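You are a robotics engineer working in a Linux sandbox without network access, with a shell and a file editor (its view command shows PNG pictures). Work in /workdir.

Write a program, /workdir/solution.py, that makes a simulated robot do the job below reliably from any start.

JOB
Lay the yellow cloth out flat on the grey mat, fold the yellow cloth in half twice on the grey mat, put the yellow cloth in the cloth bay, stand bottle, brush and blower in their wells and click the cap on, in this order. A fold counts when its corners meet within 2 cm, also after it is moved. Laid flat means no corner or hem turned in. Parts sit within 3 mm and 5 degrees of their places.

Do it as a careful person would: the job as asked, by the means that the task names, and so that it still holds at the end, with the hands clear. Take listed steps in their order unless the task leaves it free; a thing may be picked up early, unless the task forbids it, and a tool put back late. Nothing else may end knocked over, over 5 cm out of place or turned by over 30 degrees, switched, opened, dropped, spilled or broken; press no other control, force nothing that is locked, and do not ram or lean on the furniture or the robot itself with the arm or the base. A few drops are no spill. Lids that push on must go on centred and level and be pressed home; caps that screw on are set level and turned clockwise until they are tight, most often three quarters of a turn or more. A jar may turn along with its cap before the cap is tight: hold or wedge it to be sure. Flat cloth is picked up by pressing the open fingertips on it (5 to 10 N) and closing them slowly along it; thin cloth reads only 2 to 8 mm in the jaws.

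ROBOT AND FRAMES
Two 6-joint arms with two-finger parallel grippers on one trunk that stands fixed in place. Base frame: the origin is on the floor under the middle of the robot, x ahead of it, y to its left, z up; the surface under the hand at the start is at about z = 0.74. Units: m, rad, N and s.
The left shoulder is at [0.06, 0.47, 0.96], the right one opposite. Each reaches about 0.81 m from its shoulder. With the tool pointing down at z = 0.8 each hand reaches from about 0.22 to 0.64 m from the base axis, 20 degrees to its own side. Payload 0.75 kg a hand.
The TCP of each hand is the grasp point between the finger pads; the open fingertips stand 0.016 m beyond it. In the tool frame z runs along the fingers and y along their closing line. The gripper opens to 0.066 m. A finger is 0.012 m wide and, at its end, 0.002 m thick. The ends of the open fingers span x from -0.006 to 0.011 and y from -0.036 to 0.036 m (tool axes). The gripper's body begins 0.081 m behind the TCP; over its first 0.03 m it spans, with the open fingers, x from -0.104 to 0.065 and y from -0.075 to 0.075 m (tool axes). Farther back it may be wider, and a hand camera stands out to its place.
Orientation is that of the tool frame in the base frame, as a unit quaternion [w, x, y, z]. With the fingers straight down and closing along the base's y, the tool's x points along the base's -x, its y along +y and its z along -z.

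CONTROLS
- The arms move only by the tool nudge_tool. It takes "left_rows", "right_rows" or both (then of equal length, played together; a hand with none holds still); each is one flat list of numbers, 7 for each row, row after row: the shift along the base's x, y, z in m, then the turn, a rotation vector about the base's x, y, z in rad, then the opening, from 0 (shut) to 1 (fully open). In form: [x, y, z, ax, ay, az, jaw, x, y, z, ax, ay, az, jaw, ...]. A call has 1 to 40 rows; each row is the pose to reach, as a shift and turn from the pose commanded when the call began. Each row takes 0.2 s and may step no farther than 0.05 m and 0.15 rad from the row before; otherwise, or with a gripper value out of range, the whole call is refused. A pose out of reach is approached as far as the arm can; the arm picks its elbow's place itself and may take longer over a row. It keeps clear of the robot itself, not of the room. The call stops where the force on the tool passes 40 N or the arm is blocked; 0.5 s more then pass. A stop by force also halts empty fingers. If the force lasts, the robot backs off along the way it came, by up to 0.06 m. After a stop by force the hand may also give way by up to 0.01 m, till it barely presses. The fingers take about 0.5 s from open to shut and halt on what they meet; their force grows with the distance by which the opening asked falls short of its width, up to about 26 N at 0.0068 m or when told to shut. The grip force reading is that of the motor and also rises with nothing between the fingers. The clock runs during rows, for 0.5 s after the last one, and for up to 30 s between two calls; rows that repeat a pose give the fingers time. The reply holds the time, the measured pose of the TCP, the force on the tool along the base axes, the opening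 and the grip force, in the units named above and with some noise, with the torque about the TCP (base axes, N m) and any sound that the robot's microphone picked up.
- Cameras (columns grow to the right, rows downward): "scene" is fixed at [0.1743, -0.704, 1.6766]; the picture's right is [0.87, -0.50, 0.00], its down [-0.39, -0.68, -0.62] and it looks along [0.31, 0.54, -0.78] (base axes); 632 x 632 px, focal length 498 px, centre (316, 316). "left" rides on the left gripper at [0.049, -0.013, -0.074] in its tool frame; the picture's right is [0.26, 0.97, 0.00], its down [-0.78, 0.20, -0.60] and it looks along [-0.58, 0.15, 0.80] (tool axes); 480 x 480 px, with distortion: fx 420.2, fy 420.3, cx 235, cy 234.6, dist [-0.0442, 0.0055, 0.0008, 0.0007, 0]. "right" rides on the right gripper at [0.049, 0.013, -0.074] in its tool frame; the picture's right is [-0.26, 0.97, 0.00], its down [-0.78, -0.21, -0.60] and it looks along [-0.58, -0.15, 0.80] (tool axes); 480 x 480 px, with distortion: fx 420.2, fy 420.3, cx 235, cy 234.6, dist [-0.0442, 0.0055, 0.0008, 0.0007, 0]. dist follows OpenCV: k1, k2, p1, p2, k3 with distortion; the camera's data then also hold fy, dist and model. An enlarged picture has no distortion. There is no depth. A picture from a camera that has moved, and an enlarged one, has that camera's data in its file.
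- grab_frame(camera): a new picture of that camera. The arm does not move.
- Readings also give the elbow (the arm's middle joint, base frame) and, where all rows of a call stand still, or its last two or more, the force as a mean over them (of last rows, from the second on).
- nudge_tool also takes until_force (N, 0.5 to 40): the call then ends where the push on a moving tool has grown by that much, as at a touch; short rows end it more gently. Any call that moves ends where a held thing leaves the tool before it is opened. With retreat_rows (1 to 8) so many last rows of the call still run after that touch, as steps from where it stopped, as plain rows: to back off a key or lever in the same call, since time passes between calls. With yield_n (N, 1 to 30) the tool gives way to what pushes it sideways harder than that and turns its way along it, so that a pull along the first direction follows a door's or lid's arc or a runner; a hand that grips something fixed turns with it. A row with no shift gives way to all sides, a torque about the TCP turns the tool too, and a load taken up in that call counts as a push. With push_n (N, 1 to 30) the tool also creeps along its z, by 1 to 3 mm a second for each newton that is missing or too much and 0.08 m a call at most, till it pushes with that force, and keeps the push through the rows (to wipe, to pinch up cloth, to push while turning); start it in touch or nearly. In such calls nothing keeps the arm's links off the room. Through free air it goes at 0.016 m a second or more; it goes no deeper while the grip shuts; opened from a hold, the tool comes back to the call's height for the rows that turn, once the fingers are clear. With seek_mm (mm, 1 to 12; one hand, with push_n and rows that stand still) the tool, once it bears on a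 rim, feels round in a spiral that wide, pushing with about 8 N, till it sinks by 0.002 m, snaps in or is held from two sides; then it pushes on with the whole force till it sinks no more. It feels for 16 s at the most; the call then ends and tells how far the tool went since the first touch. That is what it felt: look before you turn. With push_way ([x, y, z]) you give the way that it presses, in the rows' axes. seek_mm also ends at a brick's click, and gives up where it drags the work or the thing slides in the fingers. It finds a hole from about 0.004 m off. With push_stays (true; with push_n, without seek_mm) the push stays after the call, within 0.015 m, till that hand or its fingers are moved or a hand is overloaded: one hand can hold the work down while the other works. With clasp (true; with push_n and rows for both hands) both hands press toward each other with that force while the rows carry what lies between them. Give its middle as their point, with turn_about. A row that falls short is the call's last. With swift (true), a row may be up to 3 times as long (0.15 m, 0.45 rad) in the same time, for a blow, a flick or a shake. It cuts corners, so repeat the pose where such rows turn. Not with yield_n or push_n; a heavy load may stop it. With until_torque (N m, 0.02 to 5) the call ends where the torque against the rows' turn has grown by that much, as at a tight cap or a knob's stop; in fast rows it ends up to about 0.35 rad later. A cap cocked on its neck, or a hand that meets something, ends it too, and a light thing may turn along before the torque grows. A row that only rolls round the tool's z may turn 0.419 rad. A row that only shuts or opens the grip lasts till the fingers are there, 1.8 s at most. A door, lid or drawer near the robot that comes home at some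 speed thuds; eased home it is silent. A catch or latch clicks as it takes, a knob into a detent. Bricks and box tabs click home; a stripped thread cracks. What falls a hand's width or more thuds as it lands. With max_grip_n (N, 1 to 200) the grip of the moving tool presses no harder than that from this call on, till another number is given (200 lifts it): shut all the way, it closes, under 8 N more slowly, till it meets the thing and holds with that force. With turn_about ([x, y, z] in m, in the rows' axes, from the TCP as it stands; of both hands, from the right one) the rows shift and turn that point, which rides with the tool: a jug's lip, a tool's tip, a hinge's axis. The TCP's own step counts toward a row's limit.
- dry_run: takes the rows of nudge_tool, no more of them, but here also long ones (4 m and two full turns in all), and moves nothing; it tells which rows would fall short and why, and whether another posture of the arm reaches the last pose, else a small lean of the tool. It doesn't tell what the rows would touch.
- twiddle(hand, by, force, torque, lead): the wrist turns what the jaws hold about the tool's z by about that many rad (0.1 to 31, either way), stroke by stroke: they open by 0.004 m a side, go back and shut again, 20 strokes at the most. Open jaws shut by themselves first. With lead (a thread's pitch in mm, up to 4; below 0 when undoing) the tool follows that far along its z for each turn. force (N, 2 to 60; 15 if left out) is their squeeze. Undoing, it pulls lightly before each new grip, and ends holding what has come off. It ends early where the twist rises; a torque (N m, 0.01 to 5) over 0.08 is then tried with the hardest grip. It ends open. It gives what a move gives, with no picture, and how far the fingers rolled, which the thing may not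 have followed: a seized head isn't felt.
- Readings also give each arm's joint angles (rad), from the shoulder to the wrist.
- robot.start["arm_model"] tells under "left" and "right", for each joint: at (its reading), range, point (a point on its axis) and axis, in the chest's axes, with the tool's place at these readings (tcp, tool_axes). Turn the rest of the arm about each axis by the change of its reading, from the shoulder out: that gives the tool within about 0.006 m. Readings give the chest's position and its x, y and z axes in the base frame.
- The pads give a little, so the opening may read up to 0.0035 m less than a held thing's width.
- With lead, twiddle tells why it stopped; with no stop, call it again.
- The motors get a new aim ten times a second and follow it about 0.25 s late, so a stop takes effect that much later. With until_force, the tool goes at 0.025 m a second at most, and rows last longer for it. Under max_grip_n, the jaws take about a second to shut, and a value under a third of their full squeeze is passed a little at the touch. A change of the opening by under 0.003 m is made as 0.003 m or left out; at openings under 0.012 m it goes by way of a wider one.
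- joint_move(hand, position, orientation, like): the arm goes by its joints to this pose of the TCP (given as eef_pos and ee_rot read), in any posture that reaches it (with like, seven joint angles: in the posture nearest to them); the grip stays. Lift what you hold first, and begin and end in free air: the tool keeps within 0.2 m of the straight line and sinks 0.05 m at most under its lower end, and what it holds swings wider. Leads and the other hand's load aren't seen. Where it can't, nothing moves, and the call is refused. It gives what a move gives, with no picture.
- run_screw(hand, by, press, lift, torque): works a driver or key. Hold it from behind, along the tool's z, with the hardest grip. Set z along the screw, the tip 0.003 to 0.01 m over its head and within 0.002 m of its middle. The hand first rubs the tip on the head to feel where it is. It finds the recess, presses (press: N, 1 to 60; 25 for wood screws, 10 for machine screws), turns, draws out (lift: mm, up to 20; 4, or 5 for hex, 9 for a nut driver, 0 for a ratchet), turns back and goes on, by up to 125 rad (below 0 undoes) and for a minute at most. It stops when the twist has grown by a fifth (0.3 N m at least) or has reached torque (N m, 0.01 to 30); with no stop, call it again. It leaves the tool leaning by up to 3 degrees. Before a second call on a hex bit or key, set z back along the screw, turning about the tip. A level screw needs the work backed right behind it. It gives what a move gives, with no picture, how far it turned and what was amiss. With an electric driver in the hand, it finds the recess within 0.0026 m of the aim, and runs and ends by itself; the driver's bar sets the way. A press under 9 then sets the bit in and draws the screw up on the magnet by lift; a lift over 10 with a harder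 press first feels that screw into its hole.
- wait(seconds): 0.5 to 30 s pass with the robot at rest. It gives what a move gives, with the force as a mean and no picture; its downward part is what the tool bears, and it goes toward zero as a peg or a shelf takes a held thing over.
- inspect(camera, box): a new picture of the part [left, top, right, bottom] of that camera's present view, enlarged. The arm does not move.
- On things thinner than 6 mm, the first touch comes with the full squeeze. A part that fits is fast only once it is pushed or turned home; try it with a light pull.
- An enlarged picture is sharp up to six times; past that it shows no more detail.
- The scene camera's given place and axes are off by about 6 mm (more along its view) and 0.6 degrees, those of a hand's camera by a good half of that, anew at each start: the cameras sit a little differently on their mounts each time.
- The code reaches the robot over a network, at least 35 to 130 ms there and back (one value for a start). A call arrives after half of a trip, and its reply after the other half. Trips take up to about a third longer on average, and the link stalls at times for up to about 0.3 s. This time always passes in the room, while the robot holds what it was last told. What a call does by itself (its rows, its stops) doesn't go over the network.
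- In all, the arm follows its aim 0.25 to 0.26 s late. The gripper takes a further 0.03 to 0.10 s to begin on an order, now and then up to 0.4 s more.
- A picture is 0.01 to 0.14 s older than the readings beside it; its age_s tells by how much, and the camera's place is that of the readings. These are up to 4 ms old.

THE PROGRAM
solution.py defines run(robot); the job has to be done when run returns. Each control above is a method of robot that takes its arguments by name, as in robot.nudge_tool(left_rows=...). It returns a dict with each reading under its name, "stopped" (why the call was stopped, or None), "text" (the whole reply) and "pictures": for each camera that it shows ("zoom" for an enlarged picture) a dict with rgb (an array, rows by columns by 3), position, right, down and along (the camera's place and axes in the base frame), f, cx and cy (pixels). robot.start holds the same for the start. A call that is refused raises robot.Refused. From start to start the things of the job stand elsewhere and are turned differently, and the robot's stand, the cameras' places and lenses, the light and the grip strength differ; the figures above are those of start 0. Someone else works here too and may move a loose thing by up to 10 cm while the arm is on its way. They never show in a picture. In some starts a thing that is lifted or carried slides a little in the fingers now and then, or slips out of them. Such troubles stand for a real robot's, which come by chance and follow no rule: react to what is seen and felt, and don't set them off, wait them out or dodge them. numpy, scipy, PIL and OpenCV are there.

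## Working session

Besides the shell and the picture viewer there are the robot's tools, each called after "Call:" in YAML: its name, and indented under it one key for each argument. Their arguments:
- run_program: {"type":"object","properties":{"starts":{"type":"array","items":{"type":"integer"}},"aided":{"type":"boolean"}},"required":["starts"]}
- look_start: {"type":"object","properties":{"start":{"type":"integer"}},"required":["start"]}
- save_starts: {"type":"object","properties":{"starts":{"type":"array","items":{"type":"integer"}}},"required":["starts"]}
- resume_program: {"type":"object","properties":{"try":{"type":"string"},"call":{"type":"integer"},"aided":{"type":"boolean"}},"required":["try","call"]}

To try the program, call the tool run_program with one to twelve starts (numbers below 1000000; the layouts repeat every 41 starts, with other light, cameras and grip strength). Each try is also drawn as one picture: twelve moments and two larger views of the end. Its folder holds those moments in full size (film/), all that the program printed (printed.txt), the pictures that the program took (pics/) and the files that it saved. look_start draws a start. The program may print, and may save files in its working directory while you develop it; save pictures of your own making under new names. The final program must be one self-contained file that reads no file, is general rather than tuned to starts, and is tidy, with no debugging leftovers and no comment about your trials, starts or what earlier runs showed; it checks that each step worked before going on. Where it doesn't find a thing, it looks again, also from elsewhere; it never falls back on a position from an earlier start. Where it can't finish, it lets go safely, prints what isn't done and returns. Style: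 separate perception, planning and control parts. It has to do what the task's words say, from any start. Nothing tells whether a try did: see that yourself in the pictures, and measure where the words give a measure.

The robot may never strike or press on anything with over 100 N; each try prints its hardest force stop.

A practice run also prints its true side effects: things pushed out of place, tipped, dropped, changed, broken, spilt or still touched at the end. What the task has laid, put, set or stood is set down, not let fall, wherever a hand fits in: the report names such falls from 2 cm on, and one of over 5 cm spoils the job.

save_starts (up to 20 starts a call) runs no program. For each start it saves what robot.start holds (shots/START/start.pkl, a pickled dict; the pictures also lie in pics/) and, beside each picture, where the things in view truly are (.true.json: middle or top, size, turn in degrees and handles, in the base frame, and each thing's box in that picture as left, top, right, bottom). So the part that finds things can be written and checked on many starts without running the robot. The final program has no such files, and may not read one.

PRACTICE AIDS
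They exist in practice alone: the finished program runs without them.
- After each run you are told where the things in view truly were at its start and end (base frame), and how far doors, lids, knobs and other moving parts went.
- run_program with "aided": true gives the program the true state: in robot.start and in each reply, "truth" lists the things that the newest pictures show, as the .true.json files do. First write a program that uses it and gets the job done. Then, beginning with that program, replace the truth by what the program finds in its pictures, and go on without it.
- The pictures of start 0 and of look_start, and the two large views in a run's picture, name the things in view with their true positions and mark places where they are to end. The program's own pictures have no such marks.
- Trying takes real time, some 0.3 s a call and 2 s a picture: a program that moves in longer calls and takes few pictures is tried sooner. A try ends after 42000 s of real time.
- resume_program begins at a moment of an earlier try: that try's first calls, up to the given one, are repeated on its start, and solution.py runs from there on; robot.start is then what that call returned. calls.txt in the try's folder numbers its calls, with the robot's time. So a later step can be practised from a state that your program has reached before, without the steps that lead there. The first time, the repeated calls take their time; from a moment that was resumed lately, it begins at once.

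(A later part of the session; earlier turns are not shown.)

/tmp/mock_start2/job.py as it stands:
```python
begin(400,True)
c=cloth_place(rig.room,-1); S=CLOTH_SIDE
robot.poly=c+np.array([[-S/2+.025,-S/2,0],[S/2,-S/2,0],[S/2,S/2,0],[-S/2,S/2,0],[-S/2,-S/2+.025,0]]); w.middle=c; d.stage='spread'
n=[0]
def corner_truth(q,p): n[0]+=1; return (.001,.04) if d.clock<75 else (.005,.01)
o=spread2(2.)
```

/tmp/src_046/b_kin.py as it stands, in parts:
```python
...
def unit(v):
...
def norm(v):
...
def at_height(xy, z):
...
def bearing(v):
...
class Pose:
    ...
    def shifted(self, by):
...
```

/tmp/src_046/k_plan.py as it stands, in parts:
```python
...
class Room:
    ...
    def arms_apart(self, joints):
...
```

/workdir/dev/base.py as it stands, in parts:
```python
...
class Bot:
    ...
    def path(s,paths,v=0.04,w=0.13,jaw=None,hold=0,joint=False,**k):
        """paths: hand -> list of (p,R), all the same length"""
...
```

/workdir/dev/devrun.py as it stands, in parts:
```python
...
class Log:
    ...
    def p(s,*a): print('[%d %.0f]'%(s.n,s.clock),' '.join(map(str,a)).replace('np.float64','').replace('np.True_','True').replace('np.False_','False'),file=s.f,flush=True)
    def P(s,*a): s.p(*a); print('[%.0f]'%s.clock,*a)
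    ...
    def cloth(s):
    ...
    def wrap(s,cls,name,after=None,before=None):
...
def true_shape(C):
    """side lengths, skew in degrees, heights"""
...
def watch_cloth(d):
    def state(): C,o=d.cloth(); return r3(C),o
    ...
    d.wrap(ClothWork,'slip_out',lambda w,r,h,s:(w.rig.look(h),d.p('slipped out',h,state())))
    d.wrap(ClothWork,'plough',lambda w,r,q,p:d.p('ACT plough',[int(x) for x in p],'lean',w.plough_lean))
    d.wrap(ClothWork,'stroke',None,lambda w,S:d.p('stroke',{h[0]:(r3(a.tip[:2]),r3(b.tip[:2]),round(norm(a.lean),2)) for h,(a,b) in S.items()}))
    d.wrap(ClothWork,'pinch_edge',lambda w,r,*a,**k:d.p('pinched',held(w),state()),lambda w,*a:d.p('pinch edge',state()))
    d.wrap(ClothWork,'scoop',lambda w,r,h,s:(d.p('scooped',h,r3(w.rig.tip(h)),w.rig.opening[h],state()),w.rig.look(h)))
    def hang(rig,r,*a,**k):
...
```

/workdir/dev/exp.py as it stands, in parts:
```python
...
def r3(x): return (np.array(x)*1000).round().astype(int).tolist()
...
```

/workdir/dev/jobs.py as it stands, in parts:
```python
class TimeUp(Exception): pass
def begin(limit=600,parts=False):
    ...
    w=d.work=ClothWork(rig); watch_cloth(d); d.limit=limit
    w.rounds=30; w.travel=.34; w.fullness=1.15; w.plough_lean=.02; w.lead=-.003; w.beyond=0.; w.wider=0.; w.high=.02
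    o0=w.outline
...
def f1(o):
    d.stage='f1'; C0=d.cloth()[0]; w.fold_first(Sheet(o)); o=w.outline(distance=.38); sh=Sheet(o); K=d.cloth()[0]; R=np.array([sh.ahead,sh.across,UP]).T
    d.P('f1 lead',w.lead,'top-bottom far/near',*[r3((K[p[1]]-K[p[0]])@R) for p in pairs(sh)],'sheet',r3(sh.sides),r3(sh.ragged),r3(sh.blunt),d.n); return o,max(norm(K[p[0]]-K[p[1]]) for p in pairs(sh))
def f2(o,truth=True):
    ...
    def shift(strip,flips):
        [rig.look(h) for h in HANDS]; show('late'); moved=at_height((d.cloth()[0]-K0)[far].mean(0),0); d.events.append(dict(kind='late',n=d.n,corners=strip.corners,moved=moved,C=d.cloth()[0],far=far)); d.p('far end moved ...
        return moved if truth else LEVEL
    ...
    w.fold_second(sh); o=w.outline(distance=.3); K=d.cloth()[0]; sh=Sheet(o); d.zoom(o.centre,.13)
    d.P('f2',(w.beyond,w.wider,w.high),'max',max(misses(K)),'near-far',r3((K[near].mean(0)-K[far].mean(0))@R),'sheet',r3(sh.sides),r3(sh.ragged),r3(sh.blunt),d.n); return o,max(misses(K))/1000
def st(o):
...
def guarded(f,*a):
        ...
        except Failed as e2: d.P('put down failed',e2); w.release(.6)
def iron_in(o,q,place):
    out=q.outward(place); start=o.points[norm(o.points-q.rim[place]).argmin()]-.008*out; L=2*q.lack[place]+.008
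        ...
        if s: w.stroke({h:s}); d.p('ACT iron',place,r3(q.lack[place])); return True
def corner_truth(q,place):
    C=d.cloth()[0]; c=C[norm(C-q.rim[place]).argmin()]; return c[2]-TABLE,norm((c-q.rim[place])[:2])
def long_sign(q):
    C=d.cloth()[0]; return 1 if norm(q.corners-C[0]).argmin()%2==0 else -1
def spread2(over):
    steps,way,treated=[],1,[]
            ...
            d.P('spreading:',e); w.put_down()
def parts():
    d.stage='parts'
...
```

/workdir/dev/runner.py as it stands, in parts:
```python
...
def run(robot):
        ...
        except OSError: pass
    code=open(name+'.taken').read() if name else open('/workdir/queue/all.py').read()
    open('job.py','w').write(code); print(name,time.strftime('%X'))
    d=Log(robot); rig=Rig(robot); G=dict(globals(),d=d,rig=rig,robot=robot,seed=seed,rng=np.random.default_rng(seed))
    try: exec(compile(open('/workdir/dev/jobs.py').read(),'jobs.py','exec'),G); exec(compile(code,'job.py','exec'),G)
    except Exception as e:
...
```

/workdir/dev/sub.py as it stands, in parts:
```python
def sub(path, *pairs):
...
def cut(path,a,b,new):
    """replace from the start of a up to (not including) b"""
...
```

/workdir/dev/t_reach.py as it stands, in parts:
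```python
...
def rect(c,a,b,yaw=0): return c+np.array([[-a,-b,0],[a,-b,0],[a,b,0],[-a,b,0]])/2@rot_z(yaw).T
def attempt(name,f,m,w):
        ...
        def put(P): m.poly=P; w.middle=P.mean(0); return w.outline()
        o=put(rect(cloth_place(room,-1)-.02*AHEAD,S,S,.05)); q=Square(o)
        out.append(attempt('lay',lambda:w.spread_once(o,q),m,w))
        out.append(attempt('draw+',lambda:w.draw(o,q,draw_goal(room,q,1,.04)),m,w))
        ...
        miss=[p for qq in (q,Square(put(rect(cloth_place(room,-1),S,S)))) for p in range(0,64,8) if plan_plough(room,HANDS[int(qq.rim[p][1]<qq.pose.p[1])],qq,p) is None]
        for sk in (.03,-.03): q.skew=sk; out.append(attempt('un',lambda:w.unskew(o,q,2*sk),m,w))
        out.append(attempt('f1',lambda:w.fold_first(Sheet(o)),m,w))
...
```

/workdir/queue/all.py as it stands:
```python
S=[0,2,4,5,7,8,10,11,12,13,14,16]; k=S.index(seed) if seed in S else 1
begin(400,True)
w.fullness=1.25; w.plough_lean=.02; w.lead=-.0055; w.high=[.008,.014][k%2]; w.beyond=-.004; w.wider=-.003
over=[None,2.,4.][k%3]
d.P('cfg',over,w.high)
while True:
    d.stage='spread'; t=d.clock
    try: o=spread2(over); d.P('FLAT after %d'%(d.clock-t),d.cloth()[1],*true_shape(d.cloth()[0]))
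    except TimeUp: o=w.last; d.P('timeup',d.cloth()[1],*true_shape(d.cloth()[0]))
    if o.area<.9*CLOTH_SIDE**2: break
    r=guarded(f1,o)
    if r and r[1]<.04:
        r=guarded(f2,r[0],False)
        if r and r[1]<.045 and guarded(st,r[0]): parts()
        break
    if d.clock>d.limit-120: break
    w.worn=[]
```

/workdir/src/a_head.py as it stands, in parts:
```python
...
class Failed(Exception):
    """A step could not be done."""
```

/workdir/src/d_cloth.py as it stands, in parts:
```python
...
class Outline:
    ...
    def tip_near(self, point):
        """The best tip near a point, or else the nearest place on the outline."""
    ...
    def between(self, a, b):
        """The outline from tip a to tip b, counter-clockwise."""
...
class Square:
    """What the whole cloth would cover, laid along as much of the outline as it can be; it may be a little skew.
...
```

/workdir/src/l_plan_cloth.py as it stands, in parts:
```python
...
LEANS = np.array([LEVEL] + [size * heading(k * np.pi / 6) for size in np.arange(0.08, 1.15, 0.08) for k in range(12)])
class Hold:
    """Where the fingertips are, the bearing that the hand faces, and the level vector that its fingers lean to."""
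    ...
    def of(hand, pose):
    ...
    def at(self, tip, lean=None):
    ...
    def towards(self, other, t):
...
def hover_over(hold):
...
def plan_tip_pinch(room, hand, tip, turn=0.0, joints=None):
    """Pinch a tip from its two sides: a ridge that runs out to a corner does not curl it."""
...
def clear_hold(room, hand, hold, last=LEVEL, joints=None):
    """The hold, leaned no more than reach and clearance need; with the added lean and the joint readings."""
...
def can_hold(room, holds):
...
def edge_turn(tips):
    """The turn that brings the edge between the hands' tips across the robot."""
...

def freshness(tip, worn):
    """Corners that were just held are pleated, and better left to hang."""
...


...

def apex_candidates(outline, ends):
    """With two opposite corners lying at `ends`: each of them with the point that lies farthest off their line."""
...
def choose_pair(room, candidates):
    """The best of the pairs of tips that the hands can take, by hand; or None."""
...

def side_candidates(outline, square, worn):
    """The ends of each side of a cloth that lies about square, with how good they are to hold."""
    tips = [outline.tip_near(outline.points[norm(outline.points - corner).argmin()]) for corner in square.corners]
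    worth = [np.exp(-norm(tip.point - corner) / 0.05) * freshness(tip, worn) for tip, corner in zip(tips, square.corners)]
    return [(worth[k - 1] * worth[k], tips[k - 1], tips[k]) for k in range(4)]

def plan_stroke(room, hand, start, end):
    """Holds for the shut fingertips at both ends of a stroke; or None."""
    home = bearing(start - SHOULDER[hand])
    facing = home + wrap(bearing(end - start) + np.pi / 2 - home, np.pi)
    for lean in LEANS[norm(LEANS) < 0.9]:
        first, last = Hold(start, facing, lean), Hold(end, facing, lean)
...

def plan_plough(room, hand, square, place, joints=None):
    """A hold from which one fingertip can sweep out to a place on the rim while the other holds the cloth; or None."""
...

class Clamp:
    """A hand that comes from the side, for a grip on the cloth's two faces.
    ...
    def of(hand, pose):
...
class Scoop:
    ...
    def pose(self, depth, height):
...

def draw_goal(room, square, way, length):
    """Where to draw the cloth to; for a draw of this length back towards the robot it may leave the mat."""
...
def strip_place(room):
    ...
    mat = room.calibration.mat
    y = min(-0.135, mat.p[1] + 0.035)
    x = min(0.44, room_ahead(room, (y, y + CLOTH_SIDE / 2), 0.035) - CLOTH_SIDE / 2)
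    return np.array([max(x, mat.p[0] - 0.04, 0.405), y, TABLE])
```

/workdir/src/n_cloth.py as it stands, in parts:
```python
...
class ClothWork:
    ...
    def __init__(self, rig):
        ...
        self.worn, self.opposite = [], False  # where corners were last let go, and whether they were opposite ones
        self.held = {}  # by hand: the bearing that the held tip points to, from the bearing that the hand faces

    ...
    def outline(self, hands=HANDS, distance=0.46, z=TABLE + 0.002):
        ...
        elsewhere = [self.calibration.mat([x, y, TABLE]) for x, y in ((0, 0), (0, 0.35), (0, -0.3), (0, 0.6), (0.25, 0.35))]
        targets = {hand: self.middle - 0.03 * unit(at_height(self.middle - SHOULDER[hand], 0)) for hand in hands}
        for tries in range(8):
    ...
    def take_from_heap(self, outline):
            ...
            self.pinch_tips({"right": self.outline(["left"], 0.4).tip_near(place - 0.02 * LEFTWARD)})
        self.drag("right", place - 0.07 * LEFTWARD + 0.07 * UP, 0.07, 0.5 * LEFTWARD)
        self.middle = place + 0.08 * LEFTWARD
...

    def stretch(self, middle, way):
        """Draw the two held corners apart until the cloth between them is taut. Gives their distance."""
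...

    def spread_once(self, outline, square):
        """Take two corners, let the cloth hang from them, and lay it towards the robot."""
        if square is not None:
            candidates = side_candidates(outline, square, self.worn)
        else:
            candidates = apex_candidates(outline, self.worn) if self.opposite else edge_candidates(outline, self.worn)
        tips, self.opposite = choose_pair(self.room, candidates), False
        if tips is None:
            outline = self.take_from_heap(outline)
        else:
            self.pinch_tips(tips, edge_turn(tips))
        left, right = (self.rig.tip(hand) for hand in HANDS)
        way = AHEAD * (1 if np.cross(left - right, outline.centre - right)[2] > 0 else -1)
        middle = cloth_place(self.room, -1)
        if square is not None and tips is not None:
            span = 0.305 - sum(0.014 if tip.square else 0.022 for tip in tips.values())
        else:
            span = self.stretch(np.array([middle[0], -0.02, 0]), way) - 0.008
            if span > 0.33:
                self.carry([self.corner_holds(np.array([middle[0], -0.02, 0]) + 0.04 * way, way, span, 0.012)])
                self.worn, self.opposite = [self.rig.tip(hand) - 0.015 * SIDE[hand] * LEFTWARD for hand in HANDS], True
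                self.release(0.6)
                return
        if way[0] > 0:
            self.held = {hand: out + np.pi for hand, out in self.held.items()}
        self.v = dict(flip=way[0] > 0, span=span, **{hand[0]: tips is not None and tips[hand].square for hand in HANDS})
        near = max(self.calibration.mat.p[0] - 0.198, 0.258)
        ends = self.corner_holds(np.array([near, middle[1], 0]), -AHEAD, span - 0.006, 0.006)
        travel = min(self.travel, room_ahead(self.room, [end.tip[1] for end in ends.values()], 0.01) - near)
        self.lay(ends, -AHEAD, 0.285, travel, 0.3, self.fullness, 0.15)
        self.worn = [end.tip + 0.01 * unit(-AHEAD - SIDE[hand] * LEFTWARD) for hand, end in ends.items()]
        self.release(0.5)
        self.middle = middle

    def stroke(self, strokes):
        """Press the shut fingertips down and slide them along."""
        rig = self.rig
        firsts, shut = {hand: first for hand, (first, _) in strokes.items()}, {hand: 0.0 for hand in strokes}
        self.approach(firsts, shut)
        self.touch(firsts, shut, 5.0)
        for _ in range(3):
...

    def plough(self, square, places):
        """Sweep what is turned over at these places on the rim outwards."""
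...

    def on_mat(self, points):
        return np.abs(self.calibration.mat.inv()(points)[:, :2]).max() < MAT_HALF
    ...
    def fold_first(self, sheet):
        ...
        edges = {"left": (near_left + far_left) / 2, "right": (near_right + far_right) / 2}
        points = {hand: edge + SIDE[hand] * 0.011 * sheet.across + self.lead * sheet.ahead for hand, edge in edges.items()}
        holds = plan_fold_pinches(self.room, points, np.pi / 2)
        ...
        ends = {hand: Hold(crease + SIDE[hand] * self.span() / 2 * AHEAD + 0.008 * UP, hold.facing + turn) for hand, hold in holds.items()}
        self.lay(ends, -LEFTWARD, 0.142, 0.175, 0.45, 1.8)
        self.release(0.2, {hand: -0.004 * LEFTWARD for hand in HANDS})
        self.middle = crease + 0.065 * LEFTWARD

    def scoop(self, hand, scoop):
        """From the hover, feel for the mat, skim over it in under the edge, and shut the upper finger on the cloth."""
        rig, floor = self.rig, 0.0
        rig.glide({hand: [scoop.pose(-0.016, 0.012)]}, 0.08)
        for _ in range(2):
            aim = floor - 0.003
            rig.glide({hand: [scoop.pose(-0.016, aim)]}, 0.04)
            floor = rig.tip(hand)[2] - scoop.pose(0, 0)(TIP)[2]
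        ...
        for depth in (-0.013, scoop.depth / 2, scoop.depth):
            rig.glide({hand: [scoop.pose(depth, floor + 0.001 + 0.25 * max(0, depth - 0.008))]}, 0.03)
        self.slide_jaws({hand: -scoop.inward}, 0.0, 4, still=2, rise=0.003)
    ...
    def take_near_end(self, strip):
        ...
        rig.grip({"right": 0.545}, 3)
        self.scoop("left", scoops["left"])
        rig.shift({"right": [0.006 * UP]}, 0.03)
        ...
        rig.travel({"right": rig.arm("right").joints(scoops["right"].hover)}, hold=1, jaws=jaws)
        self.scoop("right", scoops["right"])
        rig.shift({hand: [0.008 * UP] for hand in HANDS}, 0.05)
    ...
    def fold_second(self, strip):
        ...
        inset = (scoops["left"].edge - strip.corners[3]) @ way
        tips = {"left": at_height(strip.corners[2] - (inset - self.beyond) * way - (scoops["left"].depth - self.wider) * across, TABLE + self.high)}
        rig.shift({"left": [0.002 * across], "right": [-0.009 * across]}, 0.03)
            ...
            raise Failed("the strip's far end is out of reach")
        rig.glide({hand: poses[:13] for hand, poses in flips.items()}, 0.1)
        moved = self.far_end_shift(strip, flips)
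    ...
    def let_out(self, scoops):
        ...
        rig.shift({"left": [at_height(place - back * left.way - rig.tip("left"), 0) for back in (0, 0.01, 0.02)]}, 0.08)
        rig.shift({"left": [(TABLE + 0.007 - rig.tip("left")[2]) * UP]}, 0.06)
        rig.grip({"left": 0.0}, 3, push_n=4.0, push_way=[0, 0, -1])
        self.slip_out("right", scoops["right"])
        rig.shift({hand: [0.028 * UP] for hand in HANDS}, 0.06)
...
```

View /tmp/a.png

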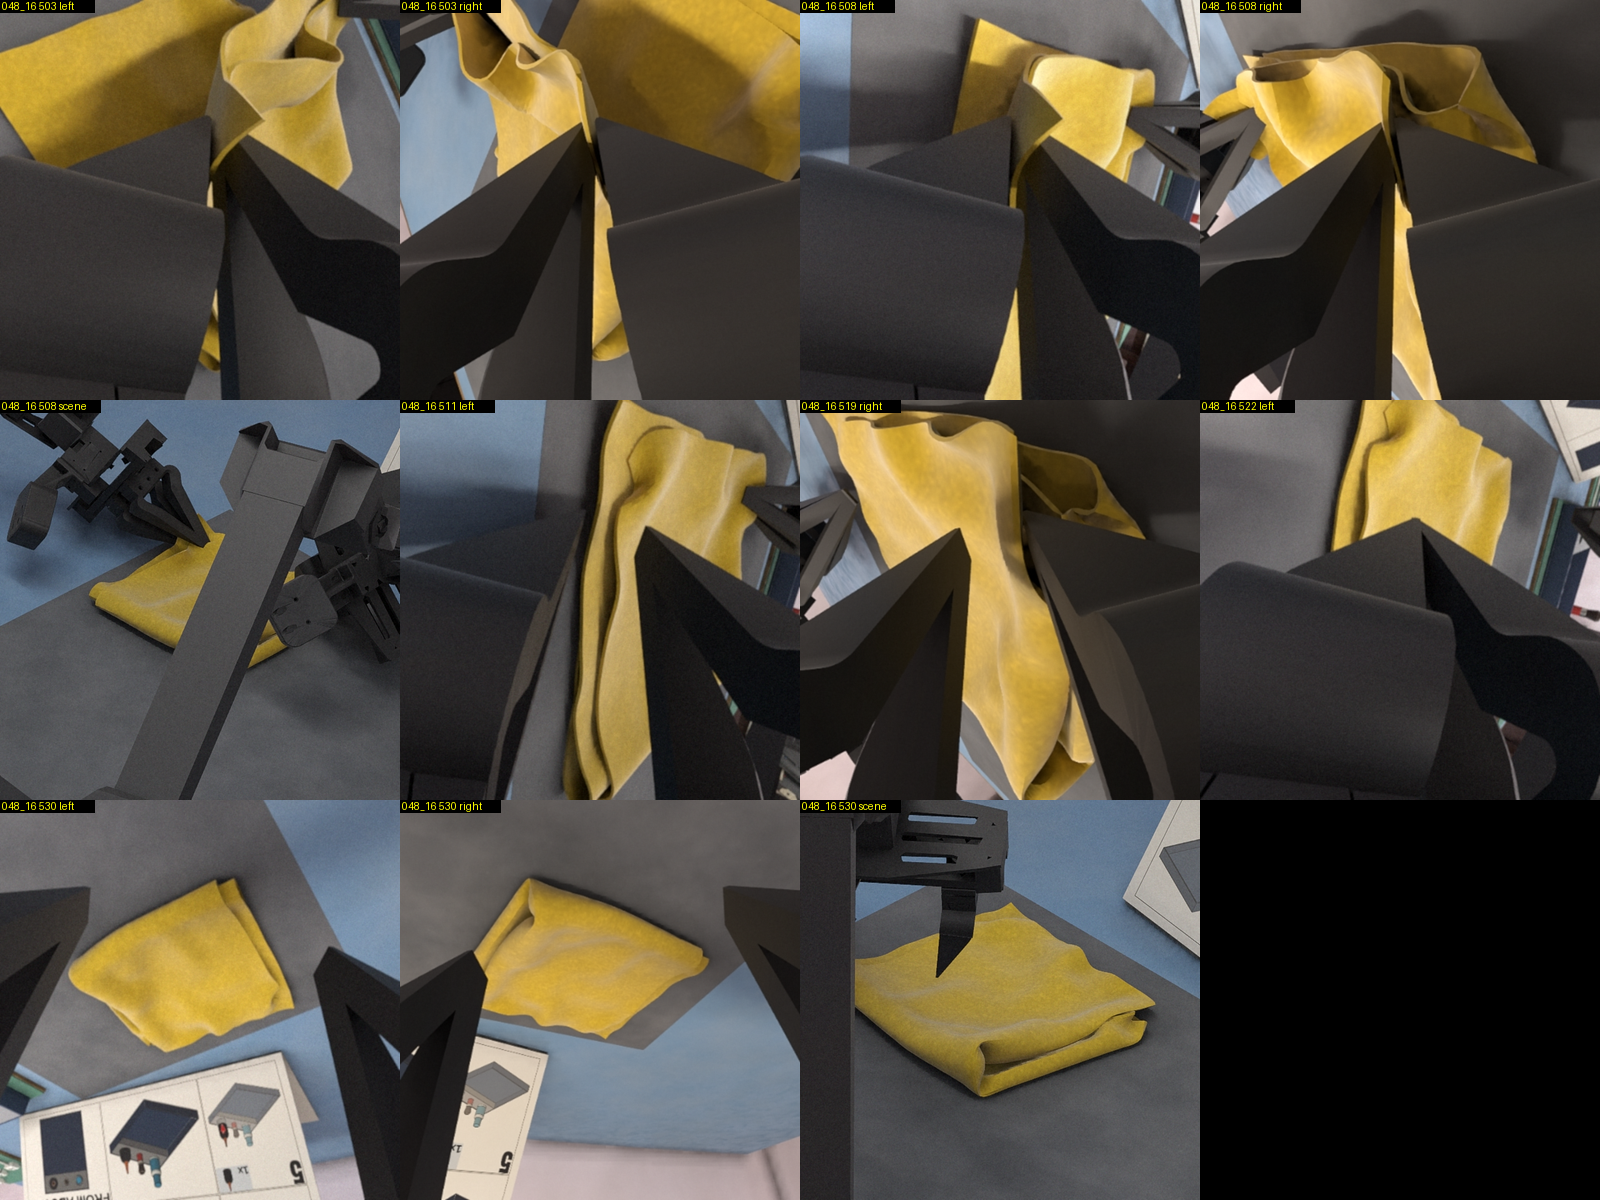

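```bash
cd /workdir; cat dev/sub.py; grep -n "def clear_the_way" -A32 src/o_parts.py; grep -n "def in_the_way\|def aside\|def free_place" -A16 src/l_plan_parts.py; cat dev/exp.py | head -30
```

```text
def sub(path, *pairs):
    path=path if path.startswith('/') else '/workdir/'+path
    s=open(path).read()
    for a,b in pairs:
        assert s.count(a)==1,(path,a,s.count(a)); s=s.replace(a,b)
    open(path,'w').write(s)
def cut(path,a,b,new):
    """replace from the start of a up to (not including) b"""
    path=path if path.startswith('/') else '/workdir/'+path; s=open(path).read(); i=s.index(a); j=s.index(b,i) if b else len(s); open(path,'w').write(s[:i]+new+s[j:])
186:    def clear_the_way(self):
187-        for name in PROFILES:
188-            for _ in range(5):
189-                try:
190-                    if not in_the_way(self.room, self.room.parts.get(name) or self.search(name)):
191-                        break
192-                    part = self.examine(name)
193-                    if in_the_way(self.room, part):
194-                        self.park(part)
195-                except Failed as trouble:
196-                    print("clearing the way:", trouble)
197-
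198-    def press_cap(self, turn, push):
199-        """Press on the cap with the shut fingertips. Gives whether it was heard to snap home."""
200-        rig, top = self.rig, seat_of(self.room, "cap").pose([0, 0, PROFILES["cap"][-1][0]])
201-        pose = Pose(top - turn @ TIP, turn)
202-        if rig.tool("right").gap(pose)[0] > 0.05:
203-            self.go_over(pose.shifted(0.04 * UP), jaws={"right": 0.0})
204-        else:
205-            rig.glide({"right": [pose.shifted(0.03 * UP)]}, 0.08)
206-        rig.glide({"right": [pose.shifted(0.02 * UP)]}, 0.04, jaws={"right": 0.0}, hold=2)
207-        rig.settle({"right": pose.shifted(0.012 * UP)}, 0.001, 3)
208-        rig.glide({"right": [pose.shifted(0.001 * UP)]}, 0.02)
209-        if rig.tool("right").p[2] > pose.p[2] + 0.0055:  # it sits cocked, and a light touch may right it
210-            push = 6
211-        rig.grip({"right": 0.0}, 12, push_n=push, push_way=[0, 0, -1])
212-        rig.send({"right": [(height * UP, LEVEL, 0.0) for height in np.linspace(0.012, 0.03 + push / 1000, 5)]})
213-        return any("snap" in sound for sound in rig.sounds[self.heard_before:])
214-
215-    def click_cap(self):
216-        """Press the cap until it snaps. Gives whether it is then seen on the bottle."""
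217-        turn = self.rig.tool("right").r
218-        for push in (25, 30, 30, 30):
83:def in_the_way(room, part):
84-    """Whether a part is where the cloth, or a hand that holds it, has to go."""
85-    points = part.pose(part.hull())
86-    margin = 0.08 if points[:, 2].max() > TABLE + 0.05 else 0.015
87-    return bool(box_distance(room.calibration.mat.inv()(points), (-MAT_HALF, MAT_HALF) * 2, 1.0).min() < margin
88-                or box_distance(room.case.inv()(points), (-0.1, 0.16, -0.1, 0.2), 1.0).min() < 0)
89-
90-
91-def parking_places(room, part, sights, yaws=(None,)):
92-    """Bare places beside the case for a part to stand at, or to lie at with these bearings; the best first."""
93-    case, options = room.case, []
94-    spots = [(-0.143, y) for y in np.arange(-0.105, 0.05, 0.015)] if yaws == (None,) else []
95-    for x, y in spots + list(product(np.arange(-0.16, 0.0, 0.025), (-0.175, -0.2, -0.225))):
96-        for yaw in yaws:
97-            place = Part.resting(part.name, case, case([x, y, 0]), yaw)
98-            points = place.pose(place.hull())
99-            gap = min([other.distance(points).min() for other in room.parts.values() if other.name != part.name] + [0.05])
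"""helpers for experiments"""
import sys,time; sys.path.insert(0,'/workdir/dev')
from lib import *
from PIL import Image
class Dev:
    def __init__(s,robot,state=None):
        s.robot=robot; s.rig=Rig(robot); s.log=[]; s.t0=time.time(); s.f=open('log.txt','w'); s.truth={}
        s.note(robot.start); s.robot_start=robot.start
        for n in ('nudge_tool','wait','grab_frame','inspect'):
            def wrapf(f):
                def g(**k):
                    r=f(**k); s.note(r); return r
                return g
            try: setattr(robot,n,wrapf(getattr(robot,n)))
            except Exception as e: print('cannot wrap',e)
    def note(s,r):
        for t in r.get('truth') or []: s.truth[t['name']]=t
        if r.get('stopped'): s.p('STOP',r['stopped'])
    def p(s,*a):
        print('[%.0f]'%s.rig.reply.get('clock',0),*a)
    def mine(s,p):
        c=s.rig.calibration; return c.case(np.array(p)-np.r_[s.bay,0])
    def cloth(s):
        t=s.truth['yellow cloth']; return s.mine(t['own_corners']),t['lies_open']
    def look(s,cam,tag='',box=None,cal=False):
        v=s.rig.look(cam,box)
        if cal: s.rig.calibration.add(v)
        s.log.append(dict(tag=tag,view=v.__dict__.copy(),truth=dict(s.truth))); s.log[-1]['view']['pose']=(v.pose.p,v.pose.r); s.log[-1]['view']['read']=(v.read.p,v.read.r)
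        return v
    def zoom(s,tag,c=None,r=.33):
```

```bash
cd /workdir; cp -r src src_048; cat > /tmp/e1.py <<'EOF'
import sys; sys.path.insert(0,'/workdir/dev')
from sub import *
N='src/n_cloth.py'; P='src/l_plan_cloth.py'
sub(N,('''        self.held = {}  # by hand''','''        self.turned = False  # whether the last lay turned the cloth over, which leaves the held hem folded on top
        self.held = {}  # by hand'''))
cut(N,'''        self.drag("right", place - 0.07 * LEFTWARD''','''    def stretch(self''','''        for hang in (True,) if self.worn else (False, True):
            self.drag("right", place - (0.17 if hang else 0.07) * LEFTWARD + 0.07 * UP, 0.07, 0.5 * LEFTWARD, hang)
            self.middle = at_height(rig.tip("right") + 0.17 * LEFTWARD, TABLE)
            outline = self.outline(["left"], 0.42)
            tip = second_corner(self.room, outline, rig.tip("right"), rig.joints, hang)
            if tip is not None:
                self.pinch_tips({"left": tip})
                return outline
        raise Failed("no second corner is in reach")

    def drag(self, hand, goal, lift, lean=LEVEL, hang=False):
        """Lift a held tip and draw it to the goal, where it points to the right. With `hang`, the cloth first hangs from it."""
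        hold = self.holds()[hand]
        home = bearing(goal - SHOULDER[hand])
        end = Hold(goal, np.clip(hold.facing + wrap(-np.pi / 2 - hold.facing - self.held[hand]), home - 1.9, home + 1.9), lean)
        if hang:
            self.lay({hand: end}, -LEFTWARD, 0.29, 0.36, 0.0, speed=0.16)
        else:
            ways = [hold.towards(end, t) for t in (0.25, 0.7)]
            self.carry([{hand: way.at(at_height(way.tip, TABLE + lift))} for way in ways] + [{hand: end}])

''')
cut(N,'''    def spread_once(self''','''    def stroke(self''','''    def spread_once(self, outline, square):
        """Take two corners, let the cloth hang from them, and lay it down again, with each face up in turn.

        What is turned under comes on top when the cloth is turned over, and there it unrolls as it trails."""
        if square is not None:
            candidates = side_candidates(outline, square, self.worn, self.turned)
        else:
            candidates = apex_candidates(outline, self.worn) if self.opposite else edge_candidates(outline, self.worn, self.turned)
        tips, self.opposite = choose_pair(self.room, candidates), False
        if tips is None:
            self.turned = False
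            outline = self.take_from_heap(outline)
        else:
            self.pinch_tips(tips, edge_turn(tips))
        left, right = (self.rig.tip(hand) for hand in HANDS)
        out = AHEAD * (1 if np.cross(left - right, outline.centre - right)[2] > 0 else -1)
        middle = cloth_place(self.room, -1)
        if square is not None and tips is not None:
            span = 0.305 - sum(0.014 if tip.square else 0.022 for tip in tips.values())
        else:
            span = self.stretch(np.array([middle[0], -0.02, 0]), out) - 0.008
            if span > 0.33:
                self.carry([self.corner_holds(np.array([middle[0], -0.02, 0]) + 0.04 * out, out, span, 0.012)])
                self.worn, self.opposite = [self.rig.tip(hand) - 0.015 * SIDE[hand] * LEFTWARD for hand in HANDS], True
                self.turned = False
                self.release(0.6)
                return
        self.turned = not self.turned
        way = -out if self.turned else out
        self.v = dict(flip=self.turned, away=way[0] > 0, span=span, **{hand[0]: tips is not None and tips[hand].square for hand in HANDS})
        for end, travel in lay_places(self.room, way):
            ends = self.corner_holds(end, out, span - 0.006, 0.016 if self.turned else 0.006)
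            if can_hold(self.room, ends):
                break
        self.lay(ends, way, 0.275 if self.turned else 0.285, travel, 0.3 * (way[0] < 0), self.fullness, 0.15)
        self.worn = [end.tip + 0.01 * unit(way - SIDE[hand] * LEFTWARD) for hand, end in ends.items()]
        self.release(0.5)
        self.middle = at_height(end - 0.14 * way, TABLE)

''')
cut(N,'''    def plough(self''','''    def on_mat(self''','''    def sweep(self, square, corner):
        """Sweep a corner that is turned up outwards, while the other hand holds the far end of its hem down."""
        self.stroke(plan_sweep(self.room, square, corner))

''')
sub(N,('''+ self.lead * sheet.ahead for hand''',''' for hand'''),('0.011 * sheet.across  for','0.011 * sheet.across for'),
('''        self.lay(ends, -LEFTWARD, 0.142, 0.175, 0.45, 1.8)
        self.release(0.2, {hand: -0.004 * LEFTWARD for hand in HANDS})
''','''        self.lay(ends, -LEFTWARD, 0.142, 0.175, 0.45, 1.8)
        if self.roll:
            self.held = {}
            self.slide_jaws({hand: LEFTWARD for hand in HANDS}, 0.25, 3, still=0)
            self.carry_open = {hand: Hold.of(hand, self.rig.tool(hand)) for hand in HANDS}
            self.rig.glide({hand: [clear_hold(self.room, hand, hold.at(at_height(hold.tip - far * LEFTWARD, TABLE + high), 0.1 * LEFTWARD))[0].pose
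                                   for far, high in ((0.006, self.roll + 0.003), (0.022, self.roll))] for hand, hold in self.carry_open.items()}, 0.03)
            self.rig.withdraw(HANDS)
        else:
            self.release(0.2, {hand: -0.004 * LEFTWARD for hand in HANDS})
'''),
('''floor + 0.001 + 0.25 * max(0, depth - 0.008))''','''floor + skim + 0.25 * max(0, depth - 0.008))'''),
('''def scoop(self, hand, scoop):''','''def scoop(self, hand, scoop, skim):'''),
('''self.scoop("left", scoops["left"])''','''self.scoop("left", scoops["left"], 0.001)'''),
('''self.scoop("right", scoops["right"])''','''self.scoop("right", scoops["right"], 0.0035)'''))
cut(N,'''        tips = {"left": at_height(strip.corners[2]''','''        rig.glide({hand: poses[:13]''','''        far = at_height(strip.corners[2] - (inset - self.beyond) * way - (scoops["left"].depth - self.wider) * across, TABLE + self.high)
        slack = STRIP_WIDTH - scoops["left"].depth - 0.004 - (rig.tip("left") - rig.tip("right")) @ across
        rig.shift({"left": [0.002 * across], "right": [-np.clip(slack, 0.008, 0.04) * across]}, 0.04)
        apart = rig.tip("right") - rig.tip("left")
        for back in np.arange(0, 0.04, 0.012):
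            tips = {"left": far - back * way}
            tips["right"] = at_height(tips["left"] + (apart @ across + 0.002) * across - (apart @ way) * way, TABLE + 0.022)
            joints = {hand: rig.arm(hand).joints(rig.tool(hand).shifted(-back * way), rig.joints[hand]) for hand in HANDS}
            flips = {hand: q is not None and plan_flip(self.room, hand, q, tips[hand], scoops[hand]) for hand, q in joints.items()}
            if all(flips.values()):
                break
        else:
            raise Failed("the strip's far end is out of reach")
        self.v = dict(back=back, slack=slack, apart=-apart @ across)
        if back:
            rig.shift({hand: [-back * way] for hand in HANDS}, 0.05)
''')
sub(N,('''        rig.shift({"left": [(TABLE + 0.007 - rig.tip("left")[2]) * UP]}, 0.06)
        rig.grip({"left": 0.0}, 3, push_n=4.0, push_way=[0, 0, -1])
''','''        rig.shift({"left": [(TABLE - rig.tip("left")[2]) * UP]}, 0.06)
'''))
# planning
cut(P,'def freshness(','def apex_candidates','''def freshness(tip, worn, turned=False):
    """Corners that were just held are pleated, or folded if the cloth was turned over, and better left to hang."""
    return 1.0 if all(norm(tip.point - point) > 0.06 for point in worn) else 0.3 if turned else 0.75 if tip.square else 0.45


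def edge_candidates(outline, worn, turned):
    """Pairs of tips, each with how likely they end one edge of the cloth and are good to hold."""
    pairs = []
    for a, b in permutations(outline.tips, 2):
        edge, span = outline.between(a, b), norm(b.point - a.point)
        if (0.23 if outline.area < 0.45 * CLOTH_SIDE ** 2 else 0.17) < span < 0.345 and len(edge) * outline.CELL < 1.5 * span:
            bulge = np.abs((edge - a.point) @ np.cross(unit(b.point - a.point), UP)).max()
            ends = np.prod([tip.score * (1 + 0.3 * tip.square) * freshness(tip, worn, turned) for tip in (a, b)])
            pairs.append((ends * np.clip((span - 0.05) / 0.24, 0, 1) * np.exp(-(bulge / 0.055) ** 2), a, b))
    return [pair for pair in pairs if pair[0] > 0.07]


def second_corner(room, outline, held, joints, hung):
    """The tip for the left hand, while the right holds cloth that trails from it; or None.

    The end of a hem is preferred. Once the cloth has hung, its farthest point is a corner for certain."""
    held, options = at_height(held, TABLE), []
    farthest = outline.tip_near(outline.points[norm(outline.points - held).argmax()])
    for tip in outline.tips + [farthest]:
        apart = norm(tip.point - held)
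        plan = apart > 0.13 and plan_tip_pinch(room, "left", tip, 0.0, joints)
        if plan:
            worth = np.sqrt(tip.score) * np.exp(-(max(0, apart - 0.27) / 0.06) ** 2) * np.interp((tip.point - held)[0], [0.04, 0.12], [1, 0.35])
            options.append(((max(worth, 0.55) if hung and tip is farthest else worth) * np.exp(-0.3 * plan[1]), tip))
    return max((option for option in options if option[0] > 0.03), key=lambda option: option[0], default=(0, None))[1]


''')
sub(P,('def side_candidates(outline, square, worn):','def side_candidates(outline, square, worn, turned):'),
('''/ 0.05) * freshness(tip, worn) for tip''','''/ 0.035) * freshness(tip, worn, turned) for tip'''),
('''def plan_stroke(room, hand, start, end):
    """Holds for the shut fingertips at both ends of a stroke; or None."""''','''def plan_stroke(room, hand, start, end, leaning=LEVEL):
    """Holds for the shut fingertips at both ends of a stroke, leaned about as asked; or None."""'''),
('''    for lean in LEANS[norm(LEANS) < 0.9]:''','''    for lean in leaning + LEANS[norm(LEANS + leaning) < 0.9]:'''))
cut(P,'def plan_plough(','class Clamp','''def plan_sweep(room, square, corner):
    """A stroke along the near or far hem out to a corner, and one on the spot at the hem's other end."""
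    point, other, lack = square.corners[corner], square.corners[3 - corner], square.lack[16 * corner]
    along, inward = unit(other - point), unit(square.corners[corner ^ 1] - point)
    hand, helper = HANDS[::1 if corner > 1 else -1]
    sweep = plan_stroke(room, hand, point + min(2 * lack + 0.025, 0.11) * along + np.clip(lack, 0.016, 0.035) * inward,
                        point + 0.005 * along + 0.013 * inward)
    for inset, lean in product(np.arange(0.035, 0.08, 0.01), np.arange(0, 0.7, 0.15)) if sweep else ():
        place = other - 0.035 * along + inset * inward
        still = plan_stroke(room, helper, place, place + 1e-4 * along, -lean * along)
        if still and room.arms_apart({side: room.calibration.arm[side].joints(hover_over(hold))
                                      for side, hold in ((hand, sweep[0]), (helper, still[0]))}) > ARM_GAP:
            return {hand: sweep, helper: still}
    raise Failed("the corner is out of reach")


''')
sub(P,('''def draw_goal(''','''def lay_places(room, way):
    """Where the middle between the hands may end a lay along `way`, with the length of their way there; the best first."""
    mat = room.calibration.mat
    if way[0] < 0:
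        y, x = cloth_place(room, -1)[1], max(mat.p[0] - 0.198, 0.258)
        return [(np.array([x, y, 0]), min(0.34, room_ahead(room, (y - 0.15, y + 0.15), 0.01) - x))]
    y = np.clip(-0.04, mat.p[1] - 0.03, mat.p[1] + 0.045)
    return [(np.array([x, y, 0]), x - 0.262) for x in min(0.605, room_ahead(room, (y - 0.15, y + 0.15), 0.04)) - np.arange(0, 0.08, 0.015)]


def draw_goal('''),
('''    y = min(-0.135, mat.p[1] + 0.035)
''','''    y = min(-0.125, mat.p[1] + 0.048)
'''))
D='dev/devrun.py'
sub(D,('''    d.wrap(ClothWork,'plough',lambda w,r,q,p:d.p('ACT plough',[int(x) for x in p],'lean',w.plough_lean))''','''    d.wrap(ClothWork,'sweep',lambda w,r,q,c:d.p('ACT sweep',int(c),state()))'''),
("lambda w,r,h,s:(d.p('scooped'","lambda w,r,h,s,k:(d.p('scooped'"))
cut('dev/jobs.py','def iron_in','def corner_truth','')
cut('dev/jobs.py','def spread2','def parts','''def spread2():
    steps,way,natural=[],1,None
    while True:
        o=w.outline(); q=Square(o,-unit(np.mean(w.worn,0)-o.centre) if w.worn and not steps else way*AHEAD) if o.area>.62*CLOTH_SIDE**2 else None
        q=q if q is not None and q.support>.3 else None
        try:
            if q is not None:
                faults=q.faults(.008+.0005*len(steps)); d.p('   true corners',[tuple(r3(np.array(corner_truth(q,p)))) for p in (0,16,32,48)],'long',long_sign(q))
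                todo=[c for c in range(4) if .0105<q.lack[16*c]<.05 and c not in steps and not (w.turned and min(norm(q.corners[c]-p) for p in w.worn)<.1)]
                if todo and q.support>.42 and (w.turned or 'draw' in steps or all(p%16==0 for p in faults)) and o.area>.78*CLOTH_SIDE**2:
                    c=max(todo,key=lambda c:q.lack[16*c]); steps.append(c)
                    try: w.sweep(q,c); continue
                    except Failed as e: d.P('sweep:',e); continue
            if q is None or w.turned or len(steps)>=9 or q.support<.42 or q.lack.max()>(.045 if 'draw' in steps else .07) or any(p%16==0 and q.lack[p]>.014 and p//16 in steps for p in faults) or steps.count('draw')>=3:
                steps,way,natural=[],1,None; w.spread_once(o,q); continue
            natural=q.skew if natural is None else natural
            excess=q.skew+np.clip(.8*natural,-.0175,.0175)
            ends={p:np.sign(q.rim[p][0]-q.pose.p[0]) for p in faults}
            if ('draw' not in steps and q.lack.max()>.006) or any(p%16 for p in faults) or not w.on_mat(q.corners):
                way=-ends[max(faults,key=lambda p:q.lack[p])] if faults and 'draw' in steps else 1
                goals={x:draw_goal(rig.room,q,x,.01+2*q.lack.max()) for x in (1,-1)}
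                way=way if way*(goals[way]-q.pose.p)[0]>.012 else -way
                steps.append('draw'); w.draw(o,q,goals[way])
            elif abs(excess)>np.radians(.9) and steps.count('unskew')<2:
                steps.append('unskew'); w.unskew(o,q,excess+np.sign(excess)*np.radians(1.1))
            else: d.P('steps',steps,'skew %.1f'%(np.degrees(q.skew)*long_sign(q)),'natural %.1f'%(np.degrees(natural)*long_sign(q)),r3(q.lack[::16])); return o
        except Failed as e:
            d.P('spreading:',e); w.put_down()
''')
sub('dev/jobs.py',("w.rounds=30; w.travel=.34; w.fullness=1.15; w.plough_lean=.02; w.lead=-.003; w.beyond=0.; w.wider=0.; w.high=.02","w.rounds=30; w.travel=.34; w.fullness=1.25; w.roll=0; w.beyond=-.003; w.wider=-.003; w.high=.014"),
("d.P('f1 lead',w.lead,","d.P('f1 roll',w.roll,"),
("d.P('f2',(w.beyond,w.wider,w.high),","d.P('f2',(w.beyond,w.wider,w.high),{a:r3(b) for a,b in w.v.items()},"),
("moved=at_height((d.cloth()[0]-K0)[far].mean(0),0);","moved=at_height((d.cloth()[0]-K0)[far].mean(0),0)+w.v['back']*sh.ahead;"))
open('/workdir/queue/all.py','w').write('''S=[0,2,4,5,7,8,10,11,12,13,14,16]; k=S.index(seed) if seed in S else 1
begin(440,True)
w.roll=[0,.004,.007][k%3]
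while True:
    d.stage='spread'; t=d.clock
    try: o=spread2(); d.P('FLAT after %d'%(d.clock-t),d.cloth()[1],*true_shape(d.cloth()[0]))
    except TimeUp: o=w.last; d.P('timeup',d.cloth()[1],*true_shape(d.cloth()[0]))
    if o.area<.9*CLOTH_SIDE**2: break
    r=guarded(f1,o)
    if r and r[1]<.04:
        r=guarded(f2,r[0],False)
        if r and r[1]<.045 and guarded(st,r[0]): parts()
        break
    if d.clock>d.limit-120: break
    w.worn=[w.middle]; w.turned=False
''')
EOF
python /tmp/e1.py && sed -i "s/w.rounds=20.*/w.rounds=20; w.travel=.34; w.fullness=1.25; w.roll=.004; w.beyond=-.003; w.wider=-.003; w.high=.014/" dev/t_reach.py && python - <<'EOF'
import sys; sys.path.insert(0,'/workdir/dev')
from sub import *
cut('dev/t_reach.py',"        out.append(attempt('lay'","        for sk in","""        w.turned=False; out.append(attempt('flip',lambda:w.spread_once(o,q),m,w)); out.append(np.round(w.worn[0][:2],3))
        o=put(rect(w.middle+.01*AHEAD,S,S,.02)); q=Square(o); out.append(attempt('lay',lambda:w.spread_once(o,q),m,w))
        o=put(rect(cloth_place(room,-1)-.02*AHEAD,S,S,.05)); q=Square(o); q.lack[::16]=.03
        for c in range(4): out.append(attempt('sw%d'%c,lambda:w.sweep(q,c),m,w))
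        out.append(attempt('draw+',lambda:w.draw(o,q,draw_goal(room,q,1,.04)),m,w))
        o=put(rect(cloth_place(room,1),S,S)); q=Square(o); q.lack[::16]=.03
        for c in (1,2): out.append(attempt('sw%d'%c,lambda:w.sweep(q,c),m,w))
        miss=''
""")
EOF
cd dev; time python t_reach.py 0125 01 2>&1 | cut -c1-420
```

```text
(0.473, -0.47) (0.26, 0, 0) [0.451 0.478 0.445] flip 20/0.9 [0.612 0.068] lay 23/0.5 sw0 13/0.1 sw1 14/0.1 sw2 13/0.1 sw3 14/0.1 draw+ 16/0.3 sw1 14/0.3 **sw2: the corner is out of reach @['<lambda>', 'sweep', 'plan_sweep']** un 14/0.3 un 13/0.3 f1 26/0.7 f2 58/0.8 st 19/0.3 noplough 
(0.473, -0.47) (0.17, 0.01, 6) [0.451 0.461 0.445] flip 20/1.1 [0.602 0.068] **lay: the corner is no longer there @['<lambda>', 'spread_once', 'pinch_tips']** sw0 13/0.1 sw1 14/0.2 sw2 13/0.1 sw3 14/0.1 draw+ 15/0.2 sw1 14/0.3 **sw2: the corner is out of reach @['<lambda>', 'sweep', 'plan_sweep']** un 13/0.2 un 13/0.3 f1 26/0.8 f2 58/0.7 st 19/0.2 noplough 
(0.423, -0.42) (0.26, 0, 0) [0.401 0.465 0.44 ] flip 21/0.6 [0.612 0.103] lay 23/0.7 sw0 13/0.2 sw1 16/0.3 sw2 12/0.2 sw3 12/0.2 draw+ 16/0.2 sw1 14/0.1 **sw2: the corner is out of reach @['<lambda>', 'sweep', 'plan_sweep']** un 14/0.1 un 13/0.1 f1 30/0.8 f2 58/0.8 st 19/0.3 noplough 
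(0.423, -0.42) (0.17, 0.01, 6) [0.401 0.413 0.405] flip 21/0.8 [0.554 0.103] lay 23/0.8 sw0 13/0.2 sw1 16/0.2 sw2 12/0.1 sw3 12/0.1 draw+ 15/0.2 sw1 14/0.2 sw2 13/0.2 un 14/0.3 un 13/0.2 f1 30/0.8 f2 58/0.6 st 19/0.2 noplough 
(0.423, -0.52) (0.26, 0, 0) [0.401 0.435 0.44 ] flip 21/1.1 [0.597 0.018] lay 23/0.9 sw0 13/0.2 sw1 13/0.2 sw2 13/0.2 sw3 13/0.2 draw+ 15/0.3 sw1 15/0.2 **sw2: the corner is out of reach @['<lambda>', 'sweep', 'plan_sweep']** un 14/0.2 un 14/0.2 f1 27/0.6 f2 58/0.6 st 20/0.2 noplough 
(0.423, -0.52) (0.17, 0.01, 6) [0.401 0.411 0.405] flip 21/0.8 [0.552 0.018] lay 21/0.8 sw0 14/0.2 sw1 13/0.2 sw2 13/0.1 sw3 13/0.2 draw+ 15/0.2 sw1 14/0.2 **sw2: the corner is out of reach @['<lambda>', 'sweep', 'plan_sweep']** un 14/0.1 un 14/0.2 f1 26/0.5 f2 58/0.5 st 20/0.4 noplough 
(0.473, -0.37) (0.26, 0, 0) [0.451 0.507 0.445] flip 20/0.8 [0.612 0.103] lay 23/0.8 sw0 13/0.2 sw1 14/0.3 sw2 13/0.2 sw3 13/0.2 draw+ 16/0.4 sw1 14/0.3 **sw2: the corner is out of reach @['<lambda>', 'sweep', 'plan_sweep']** un 14/0.2 un 14/0.3 f1 26/0.5 f2 58/0.6 st 18/0.3 noplough 
(0.473, -0.37) (0.17, 0.01, 6) [0.451 0.467 0.445] flip 20/0.8 [0.609 0.103] lay 23/0.6 sw0 13/0.2 sw1 14/0.2 sw2 13/0.1 sw3 13/0.2 draw+ 15/0.2 sw1 14/0.2 sw2 14/0.3 un 14/0.2 un 13/0.3 f1 31/1.0 f2 58/0.6 st 18/0.4 noplough 
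real	1m17.064s
user	1m15.535s
sys	0m2.691s
```

```bash
cd /workdir; cp dev/runner.py solution.py; timeout 300 python dev/mock.py 2 /workdir/solution.py 2>&1 | tail -12 | cut -c1-250; ls queue
```

```text
[145] spreading: no second corner is in reach
[181] spreading: no second corner is in reach
[216] spreading: no second corner is in reach
[252] spreading: no second corner is in reach
[288] spreading: no second corner is in reach
[323] spreading: no second corner is in reach
[359] spreading: no second corner is in reach
[394] spreading: no second corner is in reach
[430] spreading: no second corner is in reach
[466] timeup 0.24 sides [187, 243, 85, 239] skew 9.6 z [64, 15, 4, 2] at [542, -83]
real 26
sim 466 calls 302
all.py
```

```bash
cd /workdir; head -30 /tmp/mock_start2/log.txt | cut -c1-250
```

```text
[19 26] doubt [(16.0), (6.2)] 15 3 leaflet [245, 165, 0] -5
[19 26] cleared
[22 33] outline area 0.13 ([[413, 205, 750], [437, 131, 741], [525, 17, 742], [523, 210, 752]], 0.24) [((1.0), 0, 8), ((1.0), 2, 6), ((1.0), 3, 9)]
[24 36] pinch {'l': ([426, 190, 740], (-0.58), (0.0), 0.7)}
[29 42] pinched {'l': (0, 2, [427, 191, 742], 0.003)} ([[426, 190, 740], [437, 131, 741], [525, 17, 742], [523, 210, 752]], 0.24)
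[30 46] carried {'l': (0, 6, [418, -34, 755], 0.003)} ([[413, -36, 753], [437, 131, 741], [525, 17, 742], [523, 210, 752]], 0.24)
[32 49] released ([[413, -36, 753], [437, 131, 741], [525, 17, 742], [523, 210, 752]], 0.24)
[36 54] outline area 0.18 ([[413, -36, 753], [437, 131, 741], [525, 17, 742], [523, 210, 752]], 0.24) [((1.0), 0, 5), ((1.0), 3, 9)]
[38 57] pinch {'r': ([420, -25, 740], (0.93), (0.1), 0.7)}
[44 64] pinched {'r': (0, 5, [419, -25, 741], 0.003)} ([[423, -28, 740], [437, 131, 741], [525, 17, 742], [523, 210, 752]], 0.24)
[45 67] carried {'r': (0, 3, [425, -99, 826], 0.003)} ([[427, -100, 825], [437, 131, 741], [525, 17, 742], [523, 210, 752]], 0.24)
[49 71] outline area 0.20 ([[427, -100, 825], [437, 131, 741], [525, 17, 742], [523, 210, 752]], 0.24) [((1.0), 0, 6), ((1.0), 3, 9)]
[51 74] pinch {'l': ([509, 186, 740], (-2.01), (0.0), 0.7)}
[56 80] pinched {'r': (0, 3, [425, -99, 826], 0.003), 'l': (3, 3, [508, 185, 742], 0.003)} ([[427, -100, 825], [437, 131, 741], [525, 17, 742], [508, 183, 740]], 0.24)
[57 83] carried {'r': (0, 3, [453, -155, 826], 0.003), 'l': (3, 3, [459, 111, 864], 0.003)} ([[455, -157, 825], [437, 131, 741], [525, 17, 742], [458, 110, 862]], 0.24)
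[58 86] stretched 268 {'r': (0, 3, [453, -155, 826], 0.003), 'l': (3, 3, [459, 111, 864], 0.003)}
[59 90] carried {'r': (0, 3, [258, -201, 1063], 0.003), 'l': (3, 3, [254, 64, 1051], 0.003)} ([[261, -203, 1062], [437, 131, 741], [525, 17, 742], [255, 66, 1048]], 0.24)
[60 90] hang {'r': (0, 3, [258, -201, 1063], 0.003), 'l': (3, 3, [254, 64, 1051], 0.003)} ([[261, -203, 1062], [437, 131, 741], [525, 17, 742], [255, 66, 1048]], 0.24)
[62 95] carried {'r': (0, 4, [610, -194, 757], 0.003), 'l': (3, 11, [611, 55, 746], 0.003)} ([[612, -197, 755], [437, 131, 741], [525, 17, 742], [605, 46, 744]], 0.24)
[64 97] released ([[612, -197, 755], [437, 131, 741], [525, 17, 742], [605, 46, 744]], 0.24)
[64 97] ACT spread_once {'flip': 1.0, 'away': 1.0, 'span': 0.26, 'l': 0.0, 'r': 0.0} fullness 1.25 travel 0.34
[67 100] outline area 0.16 ([[612, -197, 755], [437, 131, 741], [525, 17, 742], [605, 46, 744]], 0.24) [((1.0), 0, 6), ((0.24), 3, 7), ((1.0), 1, 8)]
[69 103] pinch {'l': ([449, 112, 740], (-0.7), (0.0), 0.7)}
[75 110] pinched {'l': (1, 3, [449, 114, 725], 0.003)} ([[612, -197, 755], [447, 114, 723], [525, 17, 742], [605, 46, 744]], 0.24)
[76 114] carried {'l': (1, 6, [415, -30, 751], 0.003)} ([[612, -197, 755], [410, -32, 749], [525, 17, 742], [605, 46, 744]], 0.24)
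[78 116] released ([[612, -197, 755], [410, -32, 749], [525, 17, 742], [605, 46, 744]], 0.24)
[80 120] outline area 0.25 ([[612, -197, 755], [410, -32, 749], [525, 17, 742], [605, 46, 744]], 0.24) [((1.0), 0, 6), ((1.0), 3, 9), ((1.0), 1, 4)]
[82 124] pinch {'r': ([425, -39, 740], (-0.16), (0.0), 0.7)}
[87 130] pinched {'r': (1, 5, [425, -39, 742], 0.003)} ([[612, -197, 755], [428, -43, 741], [525, 17, 742], [605, 46, 744]], 0.24)
[88 136] carried {'r': (1, 10, [417, 158, 1133], 0.003)} ([[612, -197, 755], [425, 157, 1128], [525, 17, 742], [605, 46, 744]], 0.24)
```

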